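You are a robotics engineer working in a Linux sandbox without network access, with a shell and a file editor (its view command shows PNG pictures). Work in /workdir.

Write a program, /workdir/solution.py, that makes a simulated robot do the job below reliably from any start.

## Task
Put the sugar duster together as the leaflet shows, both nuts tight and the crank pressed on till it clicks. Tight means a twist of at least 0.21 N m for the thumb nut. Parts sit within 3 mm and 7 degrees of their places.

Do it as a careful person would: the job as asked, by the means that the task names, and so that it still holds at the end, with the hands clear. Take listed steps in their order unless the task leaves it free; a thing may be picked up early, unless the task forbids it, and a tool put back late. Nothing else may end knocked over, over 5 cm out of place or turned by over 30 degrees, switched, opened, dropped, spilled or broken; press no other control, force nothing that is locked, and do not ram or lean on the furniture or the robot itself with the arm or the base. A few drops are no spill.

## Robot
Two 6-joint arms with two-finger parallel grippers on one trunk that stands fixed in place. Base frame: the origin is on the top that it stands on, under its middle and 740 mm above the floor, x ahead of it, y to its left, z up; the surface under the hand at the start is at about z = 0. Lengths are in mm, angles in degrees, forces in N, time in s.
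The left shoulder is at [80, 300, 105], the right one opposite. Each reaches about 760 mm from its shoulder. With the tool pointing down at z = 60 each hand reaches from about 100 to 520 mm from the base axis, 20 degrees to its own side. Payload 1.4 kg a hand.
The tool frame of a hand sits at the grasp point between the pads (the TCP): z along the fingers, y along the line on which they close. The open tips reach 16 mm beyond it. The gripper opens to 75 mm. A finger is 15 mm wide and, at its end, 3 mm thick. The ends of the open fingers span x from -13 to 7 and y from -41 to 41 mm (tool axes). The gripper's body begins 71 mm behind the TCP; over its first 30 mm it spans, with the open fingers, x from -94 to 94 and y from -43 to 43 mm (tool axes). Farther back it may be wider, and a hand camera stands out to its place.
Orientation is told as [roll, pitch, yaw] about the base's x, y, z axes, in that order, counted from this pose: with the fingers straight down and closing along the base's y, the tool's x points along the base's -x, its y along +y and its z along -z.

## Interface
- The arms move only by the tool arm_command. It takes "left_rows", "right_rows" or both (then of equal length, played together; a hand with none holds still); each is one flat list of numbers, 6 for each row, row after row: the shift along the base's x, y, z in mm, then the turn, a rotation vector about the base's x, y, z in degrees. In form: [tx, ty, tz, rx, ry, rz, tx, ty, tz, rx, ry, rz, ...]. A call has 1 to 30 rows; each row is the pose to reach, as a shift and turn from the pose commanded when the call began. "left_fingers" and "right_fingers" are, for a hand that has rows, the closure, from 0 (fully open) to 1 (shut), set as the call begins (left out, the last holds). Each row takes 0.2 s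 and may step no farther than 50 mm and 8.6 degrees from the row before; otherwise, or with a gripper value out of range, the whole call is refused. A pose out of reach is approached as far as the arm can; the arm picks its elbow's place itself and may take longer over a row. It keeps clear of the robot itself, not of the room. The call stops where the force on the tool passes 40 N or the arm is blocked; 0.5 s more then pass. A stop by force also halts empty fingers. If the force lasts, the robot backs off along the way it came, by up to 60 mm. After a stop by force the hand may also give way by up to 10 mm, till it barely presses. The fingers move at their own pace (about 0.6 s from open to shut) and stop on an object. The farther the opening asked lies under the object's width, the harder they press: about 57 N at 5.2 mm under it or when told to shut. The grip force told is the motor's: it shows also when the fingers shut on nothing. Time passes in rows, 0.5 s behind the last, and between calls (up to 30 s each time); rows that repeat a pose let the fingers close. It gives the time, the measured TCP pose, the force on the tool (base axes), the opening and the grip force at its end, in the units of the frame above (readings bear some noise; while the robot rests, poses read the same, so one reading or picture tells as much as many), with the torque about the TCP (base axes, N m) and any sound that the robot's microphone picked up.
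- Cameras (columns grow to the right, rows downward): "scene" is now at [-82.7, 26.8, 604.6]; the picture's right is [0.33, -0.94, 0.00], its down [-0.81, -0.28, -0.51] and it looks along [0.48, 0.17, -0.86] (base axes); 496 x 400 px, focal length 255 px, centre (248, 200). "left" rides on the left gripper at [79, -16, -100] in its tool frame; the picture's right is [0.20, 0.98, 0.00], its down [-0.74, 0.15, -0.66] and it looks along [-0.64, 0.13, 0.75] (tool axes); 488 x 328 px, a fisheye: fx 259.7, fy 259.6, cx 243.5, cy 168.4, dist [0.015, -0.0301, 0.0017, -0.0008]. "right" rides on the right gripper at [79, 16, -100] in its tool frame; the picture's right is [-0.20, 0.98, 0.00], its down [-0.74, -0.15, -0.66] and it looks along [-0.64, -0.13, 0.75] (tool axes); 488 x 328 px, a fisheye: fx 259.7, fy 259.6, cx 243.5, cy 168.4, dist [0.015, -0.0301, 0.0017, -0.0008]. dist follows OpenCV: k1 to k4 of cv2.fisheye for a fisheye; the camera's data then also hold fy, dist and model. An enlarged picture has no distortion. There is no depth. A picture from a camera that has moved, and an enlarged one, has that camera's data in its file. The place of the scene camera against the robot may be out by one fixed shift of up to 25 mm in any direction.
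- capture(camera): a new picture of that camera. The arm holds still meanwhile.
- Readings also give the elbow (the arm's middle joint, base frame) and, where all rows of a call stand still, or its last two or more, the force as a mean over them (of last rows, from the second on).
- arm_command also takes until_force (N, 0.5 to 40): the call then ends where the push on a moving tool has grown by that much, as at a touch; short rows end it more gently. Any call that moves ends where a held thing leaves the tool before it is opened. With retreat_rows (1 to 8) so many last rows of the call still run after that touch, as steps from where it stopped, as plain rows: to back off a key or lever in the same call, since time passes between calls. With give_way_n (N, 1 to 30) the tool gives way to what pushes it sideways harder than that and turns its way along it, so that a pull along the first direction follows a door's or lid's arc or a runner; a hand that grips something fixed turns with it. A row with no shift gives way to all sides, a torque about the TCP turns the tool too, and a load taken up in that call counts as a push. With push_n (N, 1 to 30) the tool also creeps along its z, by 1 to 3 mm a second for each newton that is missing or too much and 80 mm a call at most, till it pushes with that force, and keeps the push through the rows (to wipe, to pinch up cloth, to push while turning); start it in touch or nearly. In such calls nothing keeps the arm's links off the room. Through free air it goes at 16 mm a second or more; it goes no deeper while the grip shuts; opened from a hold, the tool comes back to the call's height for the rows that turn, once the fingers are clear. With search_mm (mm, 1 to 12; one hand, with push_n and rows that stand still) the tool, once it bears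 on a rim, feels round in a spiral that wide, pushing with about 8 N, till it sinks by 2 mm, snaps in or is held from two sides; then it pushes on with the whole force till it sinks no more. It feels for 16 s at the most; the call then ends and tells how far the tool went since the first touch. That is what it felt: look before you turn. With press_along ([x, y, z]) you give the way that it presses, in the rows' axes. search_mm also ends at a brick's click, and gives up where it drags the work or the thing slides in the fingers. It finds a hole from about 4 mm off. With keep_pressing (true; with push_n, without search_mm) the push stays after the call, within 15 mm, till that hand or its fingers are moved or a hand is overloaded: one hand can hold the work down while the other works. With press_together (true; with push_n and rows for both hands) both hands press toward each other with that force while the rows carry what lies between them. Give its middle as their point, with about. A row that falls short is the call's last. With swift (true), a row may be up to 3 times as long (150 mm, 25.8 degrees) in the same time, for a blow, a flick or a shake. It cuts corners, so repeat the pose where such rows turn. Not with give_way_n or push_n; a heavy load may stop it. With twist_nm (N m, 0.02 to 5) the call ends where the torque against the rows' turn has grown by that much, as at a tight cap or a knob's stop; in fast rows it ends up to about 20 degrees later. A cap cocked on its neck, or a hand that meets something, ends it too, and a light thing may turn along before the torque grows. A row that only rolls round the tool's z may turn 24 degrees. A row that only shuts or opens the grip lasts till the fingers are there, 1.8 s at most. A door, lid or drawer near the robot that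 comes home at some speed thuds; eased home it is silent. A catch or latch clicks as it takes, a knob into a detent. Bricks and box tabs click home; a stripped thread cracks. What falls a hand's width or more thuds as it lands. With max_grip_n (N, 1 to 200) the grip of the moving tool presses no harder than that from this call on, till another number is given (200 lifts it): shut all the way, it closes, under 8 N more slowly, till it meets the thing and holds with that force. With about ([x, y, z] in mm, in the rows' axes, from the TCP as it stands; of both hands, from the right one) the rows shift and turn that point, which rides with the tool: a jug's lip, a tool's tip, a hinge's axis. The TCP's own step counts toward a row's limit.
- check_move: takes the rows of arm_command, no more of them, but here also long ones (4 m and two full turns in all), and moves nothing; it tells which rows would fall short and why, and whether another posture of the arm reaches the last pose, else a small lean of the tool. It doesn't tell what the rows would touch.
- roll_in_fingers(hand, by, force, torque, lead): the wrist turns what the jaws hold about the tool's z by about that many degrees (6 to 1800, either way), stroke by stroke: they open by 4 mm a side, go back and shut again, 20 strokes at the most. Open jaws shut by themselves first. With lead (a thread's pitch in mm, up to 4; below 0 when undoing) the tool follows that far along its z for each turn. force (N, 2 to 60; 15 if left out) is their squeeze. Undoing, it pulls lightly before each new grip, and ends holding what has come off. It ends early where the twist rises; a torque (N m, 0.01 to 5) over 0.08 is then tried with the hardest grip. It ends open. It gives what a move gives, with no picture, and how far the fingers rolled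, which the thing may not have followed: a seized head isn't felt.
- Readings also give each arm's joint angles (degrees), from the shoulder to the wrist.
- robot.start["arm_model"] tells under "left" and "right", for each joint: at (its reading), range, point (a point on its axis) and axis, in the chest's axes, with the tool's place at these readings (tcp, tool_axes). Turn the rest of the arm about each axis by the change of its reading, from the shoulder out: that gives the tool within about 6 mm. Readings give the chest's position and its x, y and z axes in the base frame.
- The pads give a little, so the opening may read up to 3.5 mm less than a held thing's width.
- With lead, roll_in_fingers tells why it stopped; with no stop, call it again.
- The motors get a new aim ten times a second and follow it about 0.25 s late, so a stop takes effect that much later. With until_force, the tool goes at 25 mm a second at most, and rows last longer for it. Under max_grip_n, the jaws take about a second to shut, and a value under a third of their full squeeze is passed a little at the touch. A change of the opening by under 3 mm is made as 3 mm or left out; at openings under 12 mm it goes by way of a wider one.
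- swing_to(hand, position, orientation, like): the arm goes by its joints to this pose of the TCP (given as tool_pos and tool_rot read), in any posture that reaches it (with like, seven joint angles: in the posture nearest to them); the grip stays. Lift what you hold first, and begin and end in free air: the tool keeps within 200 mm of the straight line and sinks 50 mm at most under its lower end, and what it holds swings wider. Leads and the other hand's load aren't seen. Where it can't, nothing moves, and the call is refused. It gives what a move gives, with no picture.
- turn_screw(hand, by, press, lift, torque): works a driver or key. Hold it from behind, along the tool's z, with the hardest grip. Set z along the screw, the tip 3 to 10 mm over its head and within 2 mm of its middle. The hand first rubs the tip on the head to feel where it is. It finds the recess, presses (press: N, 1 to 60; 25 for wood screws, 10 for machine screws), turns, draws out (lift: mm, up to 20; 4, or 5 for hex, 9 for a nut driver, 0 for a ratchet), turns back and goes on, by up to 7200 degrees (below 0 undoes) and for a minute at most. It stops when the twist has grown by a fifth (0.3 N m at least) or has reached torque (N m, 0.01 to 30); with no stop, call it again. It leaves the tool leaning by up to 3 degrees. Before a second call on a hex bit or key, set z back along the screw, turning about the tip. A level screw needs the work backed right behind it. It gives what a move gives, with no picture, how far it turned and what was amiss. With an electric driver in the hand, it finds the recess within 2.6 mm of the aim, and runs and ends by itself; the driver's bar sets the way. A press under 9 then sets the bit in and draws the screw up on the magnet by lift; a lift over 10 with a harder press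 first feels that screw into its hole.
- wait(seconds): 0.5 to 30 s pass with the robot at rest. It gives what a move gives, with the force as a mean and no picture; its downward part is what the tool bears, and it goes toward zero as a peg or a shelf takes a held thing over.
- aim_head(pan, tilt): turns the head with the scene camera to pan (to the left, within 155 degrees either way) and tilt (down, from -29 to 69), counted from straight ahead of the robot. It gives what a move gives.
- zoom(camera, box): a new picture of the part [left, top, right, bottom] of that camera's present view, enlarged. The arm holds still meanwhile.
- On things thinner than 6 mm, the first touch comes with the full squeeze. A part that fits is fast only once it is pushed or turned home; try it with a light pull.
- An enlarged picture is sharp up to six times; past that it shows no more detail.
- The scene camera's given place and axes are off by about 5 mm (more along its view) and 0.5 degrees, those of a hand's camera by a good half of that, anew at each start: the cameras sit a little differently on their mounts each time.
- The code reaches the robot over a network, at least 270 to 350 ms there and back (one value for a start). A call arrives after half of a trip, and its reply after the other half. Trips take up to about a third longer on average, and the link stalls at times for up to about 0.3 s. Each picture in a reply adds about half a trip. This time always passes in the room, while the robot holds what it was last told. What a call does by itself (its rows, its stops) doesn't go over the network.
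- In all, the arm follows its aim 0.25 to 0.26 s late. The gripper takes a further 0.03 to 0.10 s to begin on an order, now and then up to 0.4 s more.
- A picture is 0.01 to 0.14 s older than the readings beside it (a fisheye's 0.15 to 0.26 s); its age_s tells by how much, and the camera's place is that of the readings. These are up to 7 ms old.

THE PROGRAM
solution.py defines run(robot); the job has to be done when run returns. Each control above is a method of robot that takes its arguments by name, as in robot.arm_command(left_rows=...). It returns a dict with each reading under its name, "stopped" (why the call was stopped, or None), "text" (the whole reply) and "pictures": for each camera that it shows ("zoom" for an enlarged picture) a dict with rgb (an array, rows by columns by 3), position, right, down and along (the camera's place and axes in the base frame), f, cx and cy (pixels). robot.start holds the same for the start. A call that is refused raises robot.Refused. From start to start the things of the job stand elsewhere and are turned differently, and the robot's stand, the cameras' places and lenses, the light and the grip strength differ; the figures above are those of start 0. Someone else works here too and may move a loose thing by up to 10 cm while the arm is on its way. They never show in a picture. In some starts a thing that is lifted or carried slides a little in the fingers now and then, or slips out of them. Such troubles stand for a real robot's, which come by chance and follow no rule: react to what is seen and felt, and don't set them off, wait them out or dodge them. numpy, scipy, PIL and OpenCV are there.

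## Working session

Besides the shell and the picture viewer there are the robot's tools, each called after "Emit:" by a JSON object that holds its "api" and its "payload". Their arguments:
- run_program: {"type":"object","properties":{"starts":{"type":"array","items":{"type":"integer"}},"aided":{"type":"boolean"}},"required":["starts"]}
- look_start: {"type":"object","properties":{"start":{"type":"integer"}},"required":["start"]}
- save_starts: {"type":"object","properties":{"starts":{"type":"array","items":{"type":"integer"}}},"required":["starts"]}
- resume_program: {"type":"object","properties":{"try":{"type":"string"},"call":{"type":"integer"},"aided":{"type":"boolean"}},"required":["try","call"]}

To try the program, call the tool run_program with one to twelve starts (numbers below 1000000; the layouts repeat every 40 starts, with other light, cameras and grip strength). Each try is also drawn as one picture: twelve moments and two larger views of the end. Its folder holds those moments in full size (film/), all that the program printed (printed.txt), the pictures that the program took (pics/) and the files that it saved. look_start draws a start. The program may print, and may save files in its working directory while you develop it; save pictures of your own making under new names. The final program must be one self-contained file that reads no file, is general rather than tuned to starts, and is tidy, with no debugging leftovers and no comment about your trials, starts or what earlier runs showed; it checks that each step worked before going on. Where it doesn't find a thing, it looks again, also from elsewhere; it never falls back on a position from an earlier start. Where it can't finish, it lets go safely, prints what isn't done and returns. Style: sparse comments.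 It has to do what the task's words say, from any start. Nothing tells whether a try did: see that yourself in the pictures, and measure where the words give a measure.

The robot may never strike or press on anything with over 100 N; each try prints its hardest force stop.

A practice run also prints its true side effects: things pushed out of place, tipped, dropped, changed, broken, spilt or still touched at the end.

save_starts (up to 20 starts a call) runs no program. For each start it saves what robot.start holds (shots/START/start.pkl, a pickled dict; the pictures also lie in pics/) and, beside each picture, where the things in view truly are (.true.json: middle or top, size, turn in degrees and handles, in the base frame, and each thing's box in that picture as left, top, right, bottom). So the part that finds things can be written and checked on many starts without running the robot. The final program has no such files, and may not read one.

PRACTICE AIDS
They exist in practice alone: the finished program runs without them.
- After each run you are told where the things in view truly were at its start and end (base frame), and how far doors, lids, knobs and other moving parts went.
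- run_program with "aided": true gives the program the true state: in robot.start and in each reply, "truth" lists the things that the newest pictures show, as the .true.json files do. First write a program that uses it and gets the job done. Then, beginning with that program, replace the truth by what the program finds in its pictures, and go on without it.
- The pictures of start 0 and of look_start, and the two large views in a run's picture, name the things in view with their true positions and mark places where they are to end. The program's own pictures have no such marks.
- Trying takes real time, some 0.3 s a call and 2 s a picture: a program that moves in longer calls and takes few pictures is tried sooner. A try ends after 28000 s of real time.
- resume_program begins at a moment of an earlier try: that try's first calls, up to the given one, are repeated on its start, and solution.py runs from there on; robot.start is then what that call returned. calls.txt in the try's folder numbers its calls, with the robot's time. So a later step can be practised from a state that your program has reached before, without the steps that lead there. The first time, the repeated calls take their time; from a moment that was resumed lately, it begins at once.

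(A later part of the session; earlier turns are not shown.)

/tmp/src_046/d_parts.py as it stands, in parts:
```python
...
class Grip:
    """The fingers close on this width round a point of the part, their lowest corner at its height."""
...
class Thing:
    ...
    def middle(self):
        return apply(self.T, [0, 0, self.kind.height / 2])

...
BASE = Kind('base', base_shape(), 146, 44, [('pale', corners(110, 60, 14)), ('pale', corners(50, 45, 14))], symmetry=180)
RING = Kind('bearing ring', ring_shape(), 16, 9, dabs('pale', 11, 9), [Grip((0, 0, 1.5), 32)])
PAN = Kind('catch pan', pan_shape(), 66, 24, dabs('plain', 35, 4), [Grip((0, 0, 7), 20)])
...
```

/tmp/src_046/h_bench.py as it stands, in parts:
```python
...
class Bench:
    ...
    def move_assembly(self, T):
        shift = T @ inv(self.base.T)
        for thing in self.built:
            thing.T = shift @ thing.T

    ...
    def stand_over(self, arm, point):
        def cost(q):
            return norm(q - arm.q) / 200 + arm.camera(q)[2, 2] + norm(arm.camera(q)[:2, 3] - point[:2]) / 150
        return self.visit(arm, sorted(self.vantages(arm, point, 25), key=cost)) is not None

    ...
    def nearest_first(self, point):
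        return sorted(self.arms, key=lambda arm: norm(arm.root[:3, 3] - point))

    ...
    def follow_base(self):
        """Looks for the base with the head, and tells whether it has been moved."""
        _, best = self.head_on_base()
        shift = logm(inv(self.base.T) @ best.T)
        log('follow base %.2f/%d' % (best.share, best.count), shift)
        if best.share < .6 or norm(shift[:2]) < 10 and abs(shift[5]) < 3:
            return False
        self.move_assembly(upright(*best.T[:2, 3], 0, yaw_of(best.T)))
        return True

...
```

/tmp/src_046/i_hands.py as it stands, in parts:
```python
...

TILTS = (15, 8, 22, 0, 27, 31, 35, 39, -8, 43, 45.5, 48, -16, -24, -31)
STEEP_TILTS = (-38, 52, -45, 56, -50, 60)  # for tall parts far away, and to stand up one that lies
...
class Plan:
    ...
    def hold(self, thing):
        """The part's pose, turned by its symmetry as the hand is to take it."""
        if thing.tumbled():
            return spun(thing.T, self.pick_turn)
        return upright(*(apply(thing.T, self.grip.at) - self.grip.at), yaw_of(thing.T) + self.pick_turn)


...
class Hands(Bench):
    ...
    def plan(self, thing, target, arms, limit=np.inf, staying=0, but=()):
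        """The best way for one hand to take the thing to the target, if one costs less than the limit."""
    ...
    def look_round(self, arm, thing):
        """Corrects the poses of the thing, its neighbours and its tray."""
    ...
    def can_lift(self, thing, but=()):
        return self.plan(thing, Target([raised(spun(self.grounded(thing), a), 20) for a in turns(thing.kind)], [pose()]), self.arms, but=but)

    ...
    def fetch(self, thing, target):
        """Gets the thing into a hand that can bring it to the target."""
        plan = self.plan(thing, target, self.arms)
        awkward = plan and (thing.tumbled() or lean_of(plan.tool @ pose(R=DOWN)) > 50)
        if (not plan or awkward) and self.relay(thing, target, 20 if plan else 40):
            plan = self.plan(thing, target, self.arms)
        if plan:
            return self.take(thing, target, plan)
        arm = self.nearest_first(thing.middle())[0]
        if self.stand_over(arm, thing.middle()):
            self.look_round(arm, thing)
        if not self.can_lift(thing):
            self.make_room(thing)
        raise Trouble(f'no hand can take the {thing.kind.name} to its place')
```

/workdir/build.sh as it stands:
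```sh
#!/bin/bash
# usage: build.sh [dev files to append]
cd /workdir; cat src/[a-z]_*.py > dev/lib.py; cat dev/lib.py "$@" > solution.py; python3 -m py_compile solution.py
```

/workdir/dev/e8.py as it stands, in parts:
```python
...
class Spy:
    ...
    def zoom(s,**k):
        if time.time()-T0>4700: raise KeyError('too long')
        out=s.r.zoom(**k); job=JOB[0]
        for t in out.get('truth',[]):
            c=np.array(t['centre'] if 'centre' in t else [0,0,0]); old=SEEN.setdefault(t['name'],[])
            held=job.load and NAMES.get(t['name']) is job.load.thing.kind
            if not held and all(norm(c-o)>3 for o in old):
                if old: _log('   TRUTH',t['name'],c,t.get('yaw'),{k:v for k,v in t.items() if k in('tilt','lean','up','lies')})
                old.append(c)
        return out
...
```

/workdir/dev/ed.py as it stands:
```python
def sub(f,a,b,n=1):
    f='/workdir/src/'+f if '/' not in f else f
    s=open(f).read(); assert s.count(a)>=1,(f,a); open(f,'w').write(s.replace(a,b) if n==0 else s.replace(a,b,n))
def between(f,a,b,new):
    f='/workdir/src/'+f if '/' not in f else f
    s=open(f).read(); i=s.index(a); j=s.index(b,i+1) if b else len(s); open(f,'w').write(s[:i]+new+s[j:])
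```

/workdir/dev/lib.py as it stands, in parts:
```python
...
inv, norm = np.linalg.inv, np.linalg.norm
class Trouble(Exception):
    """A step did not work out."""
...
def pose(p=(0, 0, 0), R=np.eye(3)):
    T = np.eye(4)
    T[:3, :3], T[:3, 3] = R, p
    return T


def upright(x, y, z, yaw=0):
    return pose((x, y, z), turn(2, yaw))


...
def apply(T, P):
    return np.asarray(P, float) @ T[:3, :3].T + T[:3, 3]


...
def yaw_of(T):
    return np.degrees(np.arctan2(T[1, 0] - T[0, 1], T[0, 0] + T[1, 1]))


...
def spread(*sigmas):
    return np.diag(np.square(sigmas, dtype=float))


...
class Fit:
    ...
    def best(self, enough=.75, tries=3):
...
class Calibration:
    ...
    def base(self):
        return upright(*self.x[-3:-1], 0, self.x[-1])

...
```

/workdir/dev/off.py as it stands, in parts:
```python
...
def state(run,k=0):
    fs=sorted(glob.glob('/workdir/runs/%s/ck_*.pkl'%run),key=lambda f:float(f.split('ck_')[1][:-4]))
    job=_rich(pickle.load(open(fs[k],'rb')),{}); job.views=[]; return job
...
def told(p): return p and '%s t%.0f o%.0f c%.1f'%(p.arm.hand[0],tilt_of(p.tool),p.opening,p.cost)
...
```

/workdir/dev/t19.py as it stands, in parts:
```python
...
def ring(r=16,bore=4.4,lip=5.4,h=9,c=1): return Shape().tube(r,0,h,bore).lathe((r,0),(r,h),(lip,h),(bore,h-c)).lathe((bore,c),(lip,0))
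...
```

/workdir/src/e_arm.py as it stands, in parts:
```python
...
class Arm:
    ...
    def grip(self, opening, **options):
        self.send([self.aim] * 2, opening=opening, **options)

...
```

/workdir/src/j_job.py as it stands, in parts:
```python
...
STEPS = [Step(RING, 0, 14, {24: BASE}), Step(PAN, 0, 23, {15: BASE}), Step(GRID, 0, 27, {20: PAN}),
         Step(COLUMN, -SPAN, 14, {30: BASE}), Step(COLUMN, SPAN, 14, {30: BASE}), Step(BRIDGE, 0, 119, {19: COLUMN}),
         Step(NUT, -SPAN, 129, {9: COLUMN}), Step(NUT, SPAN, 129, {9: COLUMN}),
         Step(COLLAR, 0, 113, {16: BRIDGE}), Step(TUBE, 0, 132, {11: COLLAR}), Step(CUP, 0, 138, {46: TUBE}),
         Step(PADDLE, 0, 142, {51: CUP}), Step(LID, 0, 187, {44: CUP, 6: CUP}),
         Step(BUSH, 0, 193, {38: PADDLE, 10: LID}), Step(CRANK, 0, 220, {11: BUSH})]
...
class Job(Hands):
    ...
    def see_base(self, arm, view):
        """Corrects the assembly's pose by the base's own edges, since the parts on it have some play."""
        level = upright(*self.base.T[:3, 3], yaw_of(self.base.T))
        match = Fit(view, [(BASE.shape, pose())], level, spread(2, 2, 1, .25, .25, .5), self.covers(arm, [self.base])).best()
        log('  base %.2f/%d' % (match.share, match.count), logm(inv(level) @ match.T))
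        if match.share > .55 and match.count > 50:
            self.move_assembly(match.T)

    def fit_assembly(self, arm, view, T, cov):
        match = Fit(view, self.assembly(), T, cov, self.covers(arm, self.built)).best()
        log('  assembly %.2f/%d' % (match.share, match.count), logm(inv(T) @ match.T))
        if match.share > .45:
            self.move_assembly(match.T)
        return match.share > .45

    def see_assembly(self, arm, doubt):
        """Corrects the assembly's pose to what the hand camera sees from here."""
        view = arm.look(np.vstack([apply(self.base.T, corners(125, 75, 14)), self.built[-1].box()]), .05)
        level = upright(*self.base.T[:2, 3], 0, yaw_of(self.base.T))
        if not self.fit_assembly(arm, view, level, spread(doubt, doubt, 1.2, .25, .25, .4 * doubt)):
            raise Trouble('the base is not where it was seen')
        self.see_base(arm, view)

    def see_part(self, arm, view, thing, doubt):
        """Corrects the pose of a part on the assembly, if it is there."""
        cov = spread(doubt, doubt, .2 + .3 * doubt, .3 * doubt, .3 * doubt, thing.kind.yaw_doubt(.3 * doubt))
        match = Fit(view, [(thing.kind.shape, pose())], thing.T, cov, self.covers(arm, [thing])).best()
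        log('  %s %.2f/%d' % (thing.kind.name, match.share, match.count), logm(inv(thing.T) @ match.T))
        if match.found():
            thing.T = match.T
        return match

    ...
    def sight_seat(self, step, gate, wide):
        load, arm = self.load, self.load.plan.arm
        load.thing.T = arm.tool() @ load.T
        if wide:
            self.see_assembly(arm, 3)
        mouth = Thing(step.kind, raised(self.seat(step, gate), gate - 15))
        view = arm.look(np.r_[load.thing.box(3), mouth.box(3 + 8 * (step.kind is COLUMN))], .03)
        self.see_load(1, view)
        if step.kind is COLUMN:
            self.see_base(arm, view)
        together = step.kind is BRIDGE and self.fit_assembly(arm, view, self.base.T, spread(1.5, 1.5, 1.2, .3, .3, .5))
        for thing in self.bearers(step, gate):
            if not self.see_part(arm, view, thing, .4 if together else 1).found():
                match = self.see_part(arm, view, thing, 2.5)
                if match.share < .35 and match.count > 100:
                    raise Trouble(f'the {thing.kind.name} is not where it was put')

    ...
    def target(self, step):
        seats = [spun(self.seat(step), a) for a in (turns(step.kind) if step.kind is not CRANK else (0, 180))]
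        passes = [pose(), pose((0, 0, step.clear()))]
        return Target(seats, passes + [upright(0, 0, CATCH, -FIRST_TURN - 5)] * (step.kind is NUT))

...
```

```bash
cd /workdir; grep -v "nudge" runs/046_start21/log.txt | awk '/TROUBLE the base is not/{c++} {a[NR]=$0} END{for(i=1;i<=NR;i++) if (a[i] ~ /TROUBLE/) {if(!f){f=i}; l=i} ; for(i=f-14;i<=l+14;i++) print a[i]}' | cut -c1-130 | head -150
```

```text
  load 0.75/756 [ 0.02  1.28 -0.25  0.44 -0.06  0.  ]
  assembly 0.54/1516 [-0.88  1.43  0.64 -0.01  0.07 -0.24]
  base 0.73/184 [-0.09 -0.02 -0.06  0.01 -0.    0.06]
  load 0.70/762 [ 0.13  0.01 -0.13  0.04 -0.    0.  ]
  bridge 0.58/492 [ 0.19  0.08  0.    0.05  0.06 -0.15]
  load 0.73/762 [-0.07  0.04  0.09  0.01 -0.01  0.  ]
  bridge 0.56/488 [-0.96 -1.79  0.87 -0.03 -0.22 -0.17]
  over gate [-0.6   0.28 -0.27  0.72 -0.12 -1.8 ] 4
  dip [-0.18  0.95  2.88  0.52 -0.39 -1.8 ] [-1.1  0.7  0.8]
  sink to 12.5 at 10.96 [  0.27   0.18 -10.96  -0.21   0.01  -0.02] [ 3.8 -3.   2.2]
  sink to 2.5 at 3.53 [ 1.38  0.5  -3.53 -0.07 -0.26  0.1 ] [ 6.5 -4.3  3.1]
  sink to 2.5 at 0.41 [ 0.85  0.43 -0.41  0.18  0.13  0.16] [ 4.5 -3.7  4. ]
  load 0.68/621 [-0.11 -0.02  0.06 -0.    0.03  0.  ]
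  assembly 0.44/1476 [-1.56 -0.51  0.24 -0.04  0.12 -0.7 ]
TROUBLE the base is not where it was seen 1441.5
follow base 0.65/852 [-2.73 -2.49 -0.49  0.01  0.02  0.23]
  assembly 0.51/1663 [-3.04 -1.56 -0.72 -0.01  0.01 -0.48]
  base 0.78/264 [ 0.   -0.51  0.57  0.02 -0.07  0.41]
  spout collar 0.88/574 [-1.18  1.5   0.02 -0.2  -0.07 -0.  ]
  PLACED [  0.75   0.12   0.02  -0.22   0.04 -60.  ]
DONE spout collar
CHECKPOINT spout collar 1467.7
  spot hopper tube 0.92/255 [ 2.09 -0.64  0.56  0.07  0.03 -0.  ]
  tray 0.92/78 [-1.3   0.01 -0.03  0.   -0.   -0.36]
hopper tube left cost 1.4 tilt 22 66 1473.2
  spot hopper tube 0.96/462 [-0.26  0.39  0.32  0.09  0.04  0.  ]
  at grip [-0.13 -0.15  0.62 -0.32 -0.47  0.86]
  opening 46.1 48
  load 0.95/416 [ 0.5   1.12  0.77 -0.05 -0.03 -0.  ]
  assembly 0.44/1461 [ 2.52  2.19 -0.14 -0.21  0.01 -0.05]
TROUBLE the base is not where it was seen 1494.1
  load 0.95/416 [-0.09 -0.   -0.    0.02  0.06 -0.  ]
  load 0.88/432 [-0.03  0.    0.1  -0.04 -0.05 -0.  ]
  put down [ 0.52 -0.2  -0.39  0.12  0.04 -0.19]
  spot hopper tube 0.95/442 [-0.69 -0.42  1.13 -0.1  -0.01  0.  ]
follow base 0.64/848 [ 0.12 -0.47  0.26 -0.    0.09  0.3 ]
  assembly 0.58/1256 [ 1.88  1.47 -0.05 -0.36  0.11 -0.05]
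  base 0.85/254 [-0.07 -0.1   0.16 -0.02  0.02  0.  ]
  spout collar 0.87/586 [-0.59 -0.17  0.01 -0.01 -0.08 -0.  ]
  PLACED [  0.31   0.55   0.01  -0.05  -0.07 -60.  ]
  spot hopper tube 0.96/251 [-0.02 -1.31 -1.01 -0.06  0.05 -0.  ]
  tray 0.91/54 [-3.86  0.31 -0.04  0.   -0.   -0.32]
hopper tube left cost 1.8 tilt 22 66 1540.0
  spot hopper tube 0.97/464 [-0.52  0.14  0.8   0.06  0.07  0.  ]
  at grip [ 0.13  0.35 -0.9  -0.24  0.41 -1.78]
  opening 46.3 48
  load 0.93/420 [ 0.87  0.47 -0.05  0.02  0.02  0.  ]
  assembly 0.53/1432 [ 1.57  0.08  0.61 -0.07 -0.05  0.49]
  base 0.80/203 [ 0.06  1.23  0.14  0.02 -0.03 -0.13]
  load 0.94/408 [-0.    0.02 -0.09  0.02  0.11 -0.  ]
  spout collar 0.83/236 [ 0.68 -0.66 -0.11  0.01  0.06 -0.  ]
  load 0.93/407 [-0.07  0.01  0.08  0.01 -0.02  0.  ]
  spout collar 0.75/243 [ 0.08 -1.84  0.09  0.05 -0.   -0.  ]
  over gate [ 0.38 -0.34  0.36  0.33 -0.29  0.97] 7
  dip [-0.34 -0.27  3.1   0.1  -0.54  1.02] [-2.1  1.3 -0.5]
  sink to 7.5 at 5.49 [ 0.75  0.3  -5.49 -0.02  0.16 -0.03] [ 5.5 -3.8  4.3]
  sink to 2.5 at 0.29 [ 0.11 -0.73 -0.29  0.35  0.26 -0.33] [ 6.  -4.8  4.1]
  load 0.93/343 [ 0.1   0.06 -0.09  0.07  0.03 -0.  ]
  assembly 0.42/1244 [-0.38 -0.39 -0.51 -0.11  0.03 -0.39]
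TROUBLE the base is not where it was seen 1586.5
follow base 0.64/840 [-3.03 -3.11 -0.66  0.01  0.03  0.05]
  assembly 0.54/1172 [-2.22 -1.39 -0.03 -0.07  0.01 -0.28]
  base 0.91/234 [ 0.   -0.03  0.02  0.02 -0.02 -0.  ]
  hopper tube 0.94/181 [-2.05  1.53  0.22 -0.13 -0.03  0.  ]
  PLACED [ -1.18   1.13   0.22  -0.13   0.05 -60.  ]
DONE hopper tube
CHECKPOINT hopper tube 1611.1
  spot sieve cup 0.96/259 [ 1.1  -0.59  2.15 -0.02  0.07  0.  ]
  tray 0.97/217 [ 2.47 -1.18  0.15 -0.    0.    0.41]
sieve cup left cost 8.2 tilt 35 72 1617.6
  spot sieve cup 0.95/471 [ 3.37  1.41  0.51  0.01 -0.05  0.  ]
  at grip [-0.38  0.49 -1.74  0.26 -0.13  0.16]
  opening 51.0 54
  load 0.97/472 [ 1.15  1.22 -0.57 -0.08  0.14  0.  ]
  assembly 0.48/900 [ 1.67  2.2   0.63  0.02 -0.03 -0.25]
  base 0.81/83 [ 0.38 -0.81  0.01 -0.    0.    0.13]
  load 0.92/432 [ 1.03 -0.17 -2.54 -0.15 -1.25  0.  ]
  hopper tube 0.91/189 [ 1.45 -0.26  0.09  0.01  0.1  -0.  ]
  load 0.94/419 [ 0.05 -0.01 -0.01 -0.02 -0.02  0.  ]
  hopper tube 0.93/188 [ 0.47 -0.47 -0.01 -0.03  0.   -0.  ]
  over gate [ 0.2  -0.01  0.49  0.3   0.28 -0.04] 3
  dip [-1.08  1.02  8.02 -0.39 -0.67 -0.13] [-3.   1.8 -4.2]
  sink to 2.5 at 30.67 [  0.22  -0.83 -30.67   0.19   0.03  -0.13] [ 4.3 -3.9  4.3]
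  sink to 2.5 at 24.16 [  1.51   0.68 -24.16   0.08  -0.04   0.28] [ 5.8 -2.6  5. ]
  sink to 2.5 at 18.22 [  1.34   0.19 -18.22  -0.1    0.05   0.32] [ 4.2 -2.3  3.5]
  sink to 2.5 at 11.41 [  0.62  -1.2  -11.41  -0.06  -0.04  -0.21] [ 3.4 -3.1  2.4]
  sink to 2.5 at 3.66 [-0.07 -1.02 -3.66 -0.14 -0.18 -0.32] [ 4.8 -4.4  3.3]
  sink to 2.5 at 0.39 [-0.68 -1.15 -0.39  0.25  0.42 -0.27] [ 3.3 -2.8  4.4]
  load 0.95/350 [-0.33 -0.03  0.01  0.05  0.21  0.  ]
  assembly 0.48/1022 [ 0.56 -0.18  0.83 -0.05 -0.07 -0.17]
  base 0.81/96 [ 0.3  -0.37  0.07  0.   -0.01  0.17]
  sieve cup 0.96/332 [-1.88  0.7  -0.13  0.15  0.08  0.  ]
  PLACED [ -1.14   1.01  -0.13   0.18  -0.01 -60.  ]
DONE sieve cup
CHECKPOINT sieve cup 1667.1
  spot paddle 0.76/258 [ 4.36  0.52 -0.   -0.03  0.02  2.92]
  spot lid 0.99/125 [-2.91  0.76  0.86 -0.02 -0.05 -0.  ]
  tray 0.91/190 [-1.46  0.1  -0.08 -0.    0.   -0.25]
paddle left cost 4.6 tilt 39 26 1670.9
  spot paddle 0.79/356 [ 2.81 -0.54  1.15 -0.06  0.08  0.25]
  at grip [-0.92  1.76 -5.26  1.04  0.16  0.09]
  opening 6.4 8
  load 0.84/322 [-0.33 -0.45  0.54 -0.84 -0.02 -0.12]
  assembly 0.47/567 [-1.13  0.88 -0.21 -0.02  0.   -0.58]
  base 0.79/68 [-0.11 -0.15 -0.01 -0.    0.    0.1 ]
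  load 0.80/290 [ 0.03  0.02 -0.04  0.03 -0.01  0.  ]
  sieve cup 0.95/168 [ 0.89 -0.25  0.45  0.03  0.03  0.  ]
  load 0.82/321 [-0.17 -0.02  0.08 -0.03  0.07 -0.06]
  sieve cup 0.94/178 [-0.06 -1.77  0.42  0.18 -0.04  0.  ]
  over gate [-0.33  0.14  0.72 -0.82 -1.63 -0.36] 3
  dip [-1.71  1.35  7.86 -1.51 -2.52 -0.45] [-3.1  1.6 -1.3]
  sink to 2.5 at 34.92 [  1.08   1.66 -34.92   0.1   -0.28   0.27] [ 4.5 -3.1  4.5]
  sink to 2.5 at 26.24 [ -0.51   0.53 -26.24  -0.31   0.05   0.1 ] [ 4.6 -3.1  4.4]
  sink to 2.5 at 17.81 [ -1.02  -0.84 -17.81  -0.28  -0.08   0.01] [ 4.7 -3.1  4.7]
  sink to 2.5 at 8.64 [-0.44 -0.62 -8.64 -0.03 -0.09 -0.09] [ 4.  -3.6  4.5]
  sink to 2.5 at 0.19 [ 0.86  0.83 -0.19  0.11 -0.07  0.14] [ 4.1 -3.2  4.6]
  sink to 2.5 at 0.04 [-0.33  1.86 -0.04  0.5   0.43  0.15] [ 4.6 -1.8  5. ]
  load 0.71/42 [-0.    0.06  0.62  0.03  0.07  0.  ]
  assembly 0.47/581 [-0.75 -1.11 -0.32  0.01 -0.01 -0.3 ]
  base 0.82/71 [-0.21 -0.1   0.03 -0.   -0.    0.1 ]
  paddle 0.76/100 [1.11 0.5  0.47 0.05 0.23 0.  ]
  PLACED [ -1.66  -1.54   0.47   0.17   0.18 -60.  ]
DONE paddle
CHECKPOINT paddle 1721.5
  spot lid 0.99/202 [ 1.5  -1.13  0.48 -0.03  0.05 -0.  ]
  spot bush 0.86/63 [ 2.17 -1.42  0.55  0.   -0.   -0.  ]
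  tray 0.98/158 [ 2.75  0.63  0.18  0.   -0.    0.44]
lid left cost 11.5 tilt 35 72 1726.3
  spot lid 0.99/420 [ 1.03  0.89  0.23  0.03  0.14 -0.  ]
  at grip [-0.81  0.02 -0.42  0.04 -0.11  0.08]
  opening 51.8 54
  load 0.87/361 [ 0.48  1.65  0.93  0.51  0.05 -0.  ]
  assembly 0.44/746 [ 0.45  1.39  0.26 -0.04  0.02  0.27]
TROUBLE the base is not where it was seen 1747.8
  load 0.88/361 [ 0.14 -0.01 -0.12 -0.    0.04  0.  ]
  load 0.97/390 [-0.16 -0.    0.13 -0.04 -0.09  0.  ]
  put down [-0.84  2.54 -0.01  0.45  0.38 -0.  ]
  spot lid 0.99/394 [ 2.89  0.24  1.46 -0.02 -0.08 -0.  ]
follow base 0.62/827 [-1.69 -2.1   0.38  0.03  0.02  1.07]
  assembly 0.52/1065 [ 0.13 -0.7   0.54  0.19  0.03  0.68]
  base 0.84/214 [ 0.17  0.11 -0.28  0.03 -0.04  0.01]
  paddle 0.70/112 [-0.99  1.67 -0.38 -0.09 -0.    0.  ]
  PLACED [ -0.7    0.16  -0.38  -0.08   0.05 -60.  ]
  spot lid 0.98/186 [-2.81  0.34 -2.65  0.02 -0.02 -0.  ]
  spot bush 0.86/81 [-1.37  3.23 -0.44 -0.02 -0.02 -0.  ]
  tray 0.94/215 [-1.64  0.5  -0.1  -0.    0.    0.78]
lid right cost 11.8 tilt 39 72 1804.0
  spot lid 0.99/415 [-0.23  0.5   0.06  0.05 -0.04  0.  ]
```

```bash
cd /workdir; cat > /tmp/e2.py <<'EOF'
exec(open('/workdir/dev/ed.py').read())
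sub('i_hands.py',"-16, -24, -31)","-16, -24, -28, -31, -34)")
sub('i_hands.py',"""        return upright(*(apply(thing.T, self.grip.at) - self.grip.at), yaw_of(thing.T) + self.pick_turn)""",
"""        level = np.array([0, 0, self.grip.at[2]])
        return upright(*(apply(thing.T, level) - level), yaw_of(thing.T) + self.pick_turn)""")
sub('d_parts.py',"[Grip((0, 0, 1.5), 32)])","[Grip((0, 0, 1.5), 32), Grip((3.5, 0, 1.5), 32, price=15)])")
sub('i_hands.py',"""        arm = self.nearest_first(thing.middle())[0]
        if self.stand_over(arm, thing.middle()):
            self.look_round(arm, thing)
""","""        for arm in self.nearest_first(thing.middle()):
            if self.stand_over(arm, thing.middle()):
                self.look_round(arm, thing)
                break
""")
sub('j_job.py',"""        if match.share > .55 and match.count > 50:
            self.move_assembly(match.T)
""","""        if match.share > .55 and match.count > 50:
            self.move_assembly(match.T)
        return match.share > .65 and match.count > 50
""")
sub('j_job.py',"""        if match.share > .45:
            self.move_assembly(match.T)
        return match.share > .45
""","""        if match.share > .35:
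            self.move_assembly(match.T)
        return match.share
""")
between('j_job.py',"        if not self.fit_assembly(arm, view, level,","    def see_part","""        share = self.fit_assembly(arm, view, level, spread(doubt, doubt, 1.2, .25, .25, .4 * doubt))
        if share < .35 or not self.see_base(arm, view) and share < .45:
            raise Trouble('the base is not where it was seen')

""")
sub('j_job.py',"self.base.T, spread(1.5, 1.5, 1.2, .3, .3, .5))\n","self.base.T, spread(1.5, 1.5, 1.2, .3, .3, .5)) > .35\n")
sub('h_bench.py',"if best.share < .6 or norm(shift[:2])","if best.share < .55 or norm(shift[:2])")
EOF
python3 /tmp/e2.py && ./build.sh dev/drv.py dev/e8.py; cat > /tmp/t13.py <<'EOF'
exec(open('/workdir/dev/off.py').read())
job=state('046_start28',1); ring=[t for t in job.loose if t.kind is RING][0]; T0_=ring.T.copy()
job.failed=[]
for d in [(0,0),(-2,0),(-4,0),(2,2),(0,3),(0,-3),(4,0),(-6,2)]:
    ring.T=pose((*d,0))@T0_; t=time.time()
    p=job.plan(ring,job.target(STEPS[0]),job.arms); c=job.can_lift(ring)
    print(d,told(p),p and p.grip.at,'|',told(c),c and c.grip.at,round(time.time()-t,1))
EOF
python3 /tmp/t13.py; grep -h "follow base" runs/04[06]*/log.txt | awk '{print $3}' | sort | head -8;  grep -h "  assembly" runs/04[06]*/log.txt | awk '{print $2}' | sort | head -20 | tr '\n' ' '
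```

```text
(0, 0) l t-34 o50 c66.2 (3.5, 0, 1.5) | l t-34 o50 c68.6 (3.5, 0, 1.5) 6.4
(-2, 0) l t-34 o50 c71.4 (3.5, 0, 1.5) | l t-34 o50 c78.5 (3.5, 0, 1.5) 6.2
(-4, 0) None None | None None 5.9
(2, 2) l t-28 o41 c64.3 (3.5, 0, 1.5) | l t-31 o41 c64.9 (3.5, 0, 1.5) 6.6
(0, 3) l t-28 o41 c72.1 (3.5, 0, 1.5) | l t-31 o41 c79.7 (3.5, 0, 1.5) 6.5
(0, -3) l t-31 o50 c56.1 (0, 0, 1.5) | l t-34 o50 c62.8 (3.5, 0, 1.5) 6.7
(4, 0) l t-34 o50 c50.7 (0, 0, 1.5) | l t-34 o50 c49.9 (0, 0, 1.5) 6.8
(-6, 2) None None | None None 5.9
0.52/928
0.53/929
0.53/929
0.53/929
0.53/929
0.62/1099
0.62/1236
0.62/1236
0.42/1244 0.44/1461 0.44/1476 0.44/746 0.45/856 0.47/567 0.47/581 0.48/1022 0.48/900 0.49/462 0.50/1275 0.51/1663 0.52/1065 0.52/581 0.53/1396 0.53/1432 0.53/467 0.54/1172 0.54/1326 0.54/1516 
```

```bash
cd /workdir; grep -v "nudge" runs/046_start30/log.txt | grep -B12 -A12 TROUBLE | cut -c1-130; for s in 24 31; do echo == $s; grep -v "nudge" runs/046_start$s/log.txt | grep -B6 -A8 TROUBLE | cut -c1-130; done
```

```text
  sink to 15.5 at 10.81 [  1.37  -1.03 -10.81   0.13  -0.35  -0.04] [5.  7.2 2. ]
  sink to 2.5 at 1.34 [ 0.58 -0.27 -1.34  0.16  0.16 -0.33] [4.4 7.3 1.8]
  sink to 2.5 at 1.89 [ 0.09  0.04 -1.89 -0.34  0.48 -0.04] [3.1 7.5 4.4]
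  load 0.73/258 [ 0.13 -0.03  0.05 -0.26 -0.41  0.22]
  assembly 0.70/1202 [-0.35  1.46  0.87  0.08 -0.01 -0.08]
  base 0.84/126 [ 0.46 -0.09 -0.03 -0.03  0.03  0.04]
  bridge 0.74/293 [-0.11 -1.11 -0.39 -0.02 -0.06  0.13]
  PLACED [ 0.37 -0.8  -0.39 -0.02 -0.06  0.56]
DONE bridge
CHECKPOINT bridge 492.6
  spot thumb nut 0.21/141 [ -0.76 -17.57  -0.42   0.01  -0.    -0.  ]
  inspect thumb nut 0.09 0.31/318 [  1.09 -10.87   2.98  19.45   5.14  -0.02]
TROUBLE the thumb nut is not where it was seen 511.1
follow base 0.74/1055 [-0.84 -3.04 -0.93  0.02 -0.03 -0.15]
  assembly 0.71/1207 [-1.41  0.22 -0.43 -0.24 -0.17  0.11]
  base 0.84/187 [ 0.51 -0.21  0.52 -0.04 -0.03 -0.07]
  bridge 0.77/353 [-0.83  1.18  0.12  0.01 -0.03 -0.09]
  PLACED [-0.47  0.37  0.12  0.01 -0.03  0.48]
found thumb nut [393.69 364.87   2.54] 0.97/31
  spot thumb nut 0.90/132 [-1.92  0.27 -0.42 -0.01  0.01  0.  ]
  spot thumb nut 0.98/124 [-3.52  0.29 -0.17  0.    0.    0.  ]
  tray 0.98/122 [ 0.44  2.82  0.01  0.   -0.    0.24]
thumb nut left cost 8.6 tilt 15 46 559.1
  spot thumb nut 0.87/345 [ 0.05 -0.64  0.49 -0.    0.07  0.  ]
  at grip [ 0.35 -0.07 -0.5   0.11 -0.35  0.06]
--
  spot sieve cup 1.00/300 [-0.24 -0.26  1.07  0.01  0.01 -0.  ]
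  at grip [ 1.02  1.23 -0.05  0.68 -0.84  0.35]
  opening 51.2 54
  load 0.98/246 [-0.29  0.79 -1.62  0.97  0.1   0.  ]
  assembly 0.60/689 [ 0.47  1.67 -0.78  0.46 -0.05 -0.35]
  base 0.93/214 [0.2  0.16 0.08 0.08 0.01 0.09]
  load 0.98/312 [ 0.29  0.34 -0.02  0.41 -0.32 -0.  ]
  hopper tube 0.19/109 [ 0.85 -1.01 -0.01  0.03  0.02  0.  ]
  hopper tube 0.20/94 [ 1.28 -1.22 -0.03  0.13 -0.03 -0.  ]
  load 0.98/312 [ 0.14  0.22 -0.01  0.24 -0.16 -0.  ]
  hopper tube 0.18/85 [-0.55  0.07  0.01  0.    0.    0.  ]
  hopper tube 0.30/222 [ 0.32 -7.05 -0.06  0.32  0.12  0.  ]
TROUBLE the hopper tube is not where it was put 1376.7
  load 0.96/246 [ 0.03  0.1   0.04  0.07 -0.02  0.  ]
  load 0.99/266 [-0.17 -0.01 -0.12  0.03  0.16 -0.  ]
  put down [ 2.09 -1.28  2.5  -0.2  -0.34  0.19]
  spot sieve cup 1.00/289 [-0.55  0.6   0.5  -0.    0.   -0.  ]
follow base 0.72/984 [-0.38 -5.08  0.79 -0.05  0.02 -0.44]
  assembly 0.72/1629 [-1.97 -1.16 -0.39  0.14  0.12 -0.18]
  base 0.83/238 [-0.03 -0.09  0.06  0.01  0.01  0.01]
  hopper tube 0.95/394 [ 0.35  0.09  0.46 -0.04 -0.1   0.  ]
  PLACED [  -0.55   -1.64    0.46   -0.12   -0.02 -120.  ]
  spot sieve cup 0.99/260 [ 0.15  0.76 -0.56  0.14 -0.03 -0.  ]
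sieve cup left cost 31.7 tilt 43 72 1421.8
  spot sieve cup 0.99/509 [ 2.58 -0.32  1.01  0.09 -0.25 -0.  ]
== 24
crank right cost 22.2 tilt 39 40 1522.2
  spot crank 0.80/295 [-0.63  0.88  0.19  0.01 -0.05  0.19]
  at grip [-0.08  0.26 -0.12  0.28 -0.88 -0.01]
  opening 20.5 22
  load 0.31/261 [ -0.73   0.09  -0.51   0.19   3.66 -10.74]
  load 0.79/212 [-1.64  2.92 -0.54 15.14 10.8   2.48]
TROUBLE there is no clear way for the arm 1537.5
  load 0.83/264 [-0.05  0.19 -0.02  1.12 -0.02  0.05]
  load 0.85/275 [ 0.06  0.11 -0.14  0.18 -0.07  0.05]
  put down [ 1.03  0.08  0.49  0.17 -0.42 -0.02]
  spot crank 0.84/298 [-1.13 -0.16 -0.83  0.01  0.01  0.07]
follow base 0.73/979 [-0.49 -0.24 -0.63 -0.03  0.   -0.14]
  assembly 0.65/1402 [ 0.9   0.76 -1.37  0.08 -0.02  0.29]
  base 0.84/221 [ 0.01 -0.02  0.31  0.01 -0.04  0.01]
  bush 0.94/234 [-0.9  -0.31 -0.03 -0.06 -0.16  0.  ]
== 31
  spot hopper tube 0.95/250 [ 5.35  2.14  3.03  0.21  0.05 -0.  ]
hopper tube right cost 2.5 tilt 27 66 1414.2
  spot hopper tube 0.93/461 [ 0.32  0.14  0.11  0.29  0.05 -0.  ]
  at grip [-0.09  0.01  0.34  1.2  -0.07  2.31]
  opening 46.3 48
  load 0.98/436 [ 0.54  0.19  0.54 -0.05 -0.03  0.  ]
TROUBLE there is no clear way for the arm 1431.1
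  load 0.97/436 [ 0.04 -0.03 -0.06 -0.01  0.02 -0.  ]
  load 0.97/451 [-0.01 -0.02 -0.03 -0.02  0.01 -0.  ]
  put down [-0.99 -1.53 -0.11 -0.08  0.06 -0.03]
  spot hopper tube 0.93/428 [ 1.91 -2.29  0.43  0.21 -0.39 -0.  ]
follow base 0.69/899 [ 1.22 -0.74 -0.13 -0.03 -0.02  1.09]
  assembly 0.64/1669 [-0.09  0.26 -0.03 -0.12  0.03 -0.04]
  base 0.81/267 [-0.05 -0.03 -0.01  0.01 -0.03  0.06]
  spout collar 0.88/572 [ 0.19  0.4  -0.36 -0.06  0.13  0.  ]
```

```bash
cd /workdir; sed -i "s/time.time()-T0>4700/time.time()-T0>5100/; /dev\/stop.txt/d" dev/e8.py; ./build.sh dev/drv.py dev/e8.py; cat dev/mock.py | head -50; (time timeout 500 python3 dev/mock.py 040_start11) 2>&1 | tail -15
```

```text
# dry run of the job on a friction-only mock: catches crashes
exec(open('/workdir/dev/off.py').read())
job=state(sys.argv[1],1); rng=np.random.default_rng(0); VERB=len(sys.argv)>2
def log(*a):
    if VERB or a[0] in('DONE','TROUBLE') or 'cost' in str(a): print(*a)
class Rb:
    class Refused(Exception): pass
    def __getattr__(s,n): return lambda **k: None
job.robot=Rb(); N=[0]
def send(self,aims,opening=None,**o):
    N[0]+=1
    for a in aims:
        mid=self.aim_for(self.q)-self.sag-self.q; band=self.aim_for(self.q,1)-self.aim_for(self.q); d=a-mid-self.q
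        self.q=self.q+np.where(np.abs(d)>band*1.1,d-np.sign(d)*band+rng.normal(0,[.1,.18,.27,.25,.15,.14]),0)
    self.aim=aims[-1]; self.reply=dict(self.reply,text='snap',time_s=self.reply['time_s']+.2*len(aims)+.9); self.torque=np.array([0,0,rng.uniform(0,.45)])
    if 'twist_nm' in o and rng.random()<.3: self.stop='torque'; raise Trouble('torque')
    if opening is not None: self.opening=opening or WIDTH[0]-1.5
Arm.send=send; WIDTH=[28]; Arm.look=lambda *a,**k: 1; Arm.anchor=lambda s: None
_ci=Job.close_in
def ci(s,t,p): WIDTH[0]=p.grip.width; _ci(s,t,p)
Job.close_in=ci
class Fit:
    def __init__(s,v,g,T,cov,covers=()): s.T=T
    def best(s,*a): return Match(s.T,.9,100)
Job.follow_base=lambda s: False; Job.uncover=lambda s: None
_t=Job.tighten
def tg(s,n): z=n.T[2,3]; _t(s,n); n.T[2,3]=z-6
Job.tighten=tg
job.clicked=False; job.done=0
for a in job.arms: a.sag=np.zeros(6); a.robot=job.robot
job.assemble(); job.see_stuck(job.arms[0],job.built[-1],STEPS[-1]); job.leave(); print('sends',N[0])
    ~~~~~~~~~~~~^^
  File "lib", line 2163, in assemble
  File "lib", line 2096, in fit
  File "lib", line 2147, in attempt
  File "lib", line 2081, in place
  File "lib", line 1673, in fetch
  File "lib", line 1542, in take
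  File "lib", line 1524, in hover
  File "lib", line 1159, in travel
  File "lib", line 718, in follow
AttributeError: 'Arm' object has no attribute 'motors'

real	0m3.642s
user	0m5.233s
sys	0m0.096s
```

```bash
cd /workdir; sed -i 's/    self.aim=aims\[-1\]; self.reply/    self.motors=self.q; self.aim=aims[-1]; self.reply/' dev/mock.py; (time timeout 500 python3 dev/mock.py 040_start11) 2>&1 | tail -40 | tr '\n' ';'; cat dev/strip.py
```

```text
DONE uncover;bearing ring left cost 19.6 tilt 15 50 193.0;DONE bearing ring;catch pan left cost 1.3 tilt 15 38 241.7000000000001;DONE catch pan;wire grid left cost 1.0 tilt 15 50 279.8;DONE wire grid;column left cost 1.9 tilt 22 34 320.0999999999998;DONE column;column left cost 1.8 tilt 22 34 356.09999999999945;DONE column;bridge right cost 7.9 tilt 39 75 191.8;DONE bridge;thumb nut left cost 8.5 tilt 15 46 399.89999999999924;DONE thumb nut;thumb nut left cost 8.4 tilt 15 46 684.6999999999958;DONE thumb nut;spout collar left cost 5.2 tilt 15 74 779.6999999999949;DONE spout collar;hopper tube left cost 3.8 tilt 31 66 818.5999999999946;DONE hopper tube;sieve cup left cost 14.3 tilt 43 72 856.7999999999943;DONE sieve cup;paddle left cost 3.6 tilt 35 26 906.6999999999937;DONE paddle;lid left cost 8.6 tilt 31 72 954.0999999999933;DONE lid;bush left cost 9.0 tilt 35 42 1006.699999999993;DONE bush;crank left cost 5.9 tilt 39 40 1056.899999999994;DONE crank;sends 420;;real	0m21.935s;user	0m25.877s;sys	0m0.159s;# builds the self-contained solution.py from src, without the log lines
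import ast,glob,sys
src=''.join(open(f).read() for f in sorted(glob.glob('/workdir/src/[a-z]_*.py')))
lines=src.split('\n'); drop=set()
for node in ast.walk(ast.parse(src)):
    for name in ('body','orelse','finalbody'):
        body=getattr(node,name,None)
        if isinstance(body,list):
            logs=[s for s in body if isinstance(s,ast.Expr) and isinstance(s.value,ast.Call) and getattr(s.value.func,'id','')=='log']
            if logs and len(logs)==len(body): print('EMPTY BLOCK at',logs[0].lineno, lines[logs[0].lineno-1])
            for s in logs: drop|=set(range(s.lineno-1,s.end_lineno))
out='\n'.join(l for i,l in enumerate(lines) if i not in drop).rstrip('\n')+'\n'
assert 'log(' not in out.replace('np.log(','')
compile(out,'solution.py','exec')
open(sys.argv[1] if len(sys.argv)>1 else '/workdir/solution.py','w').write(out); print(len(out.split('\n')),'lines')
```

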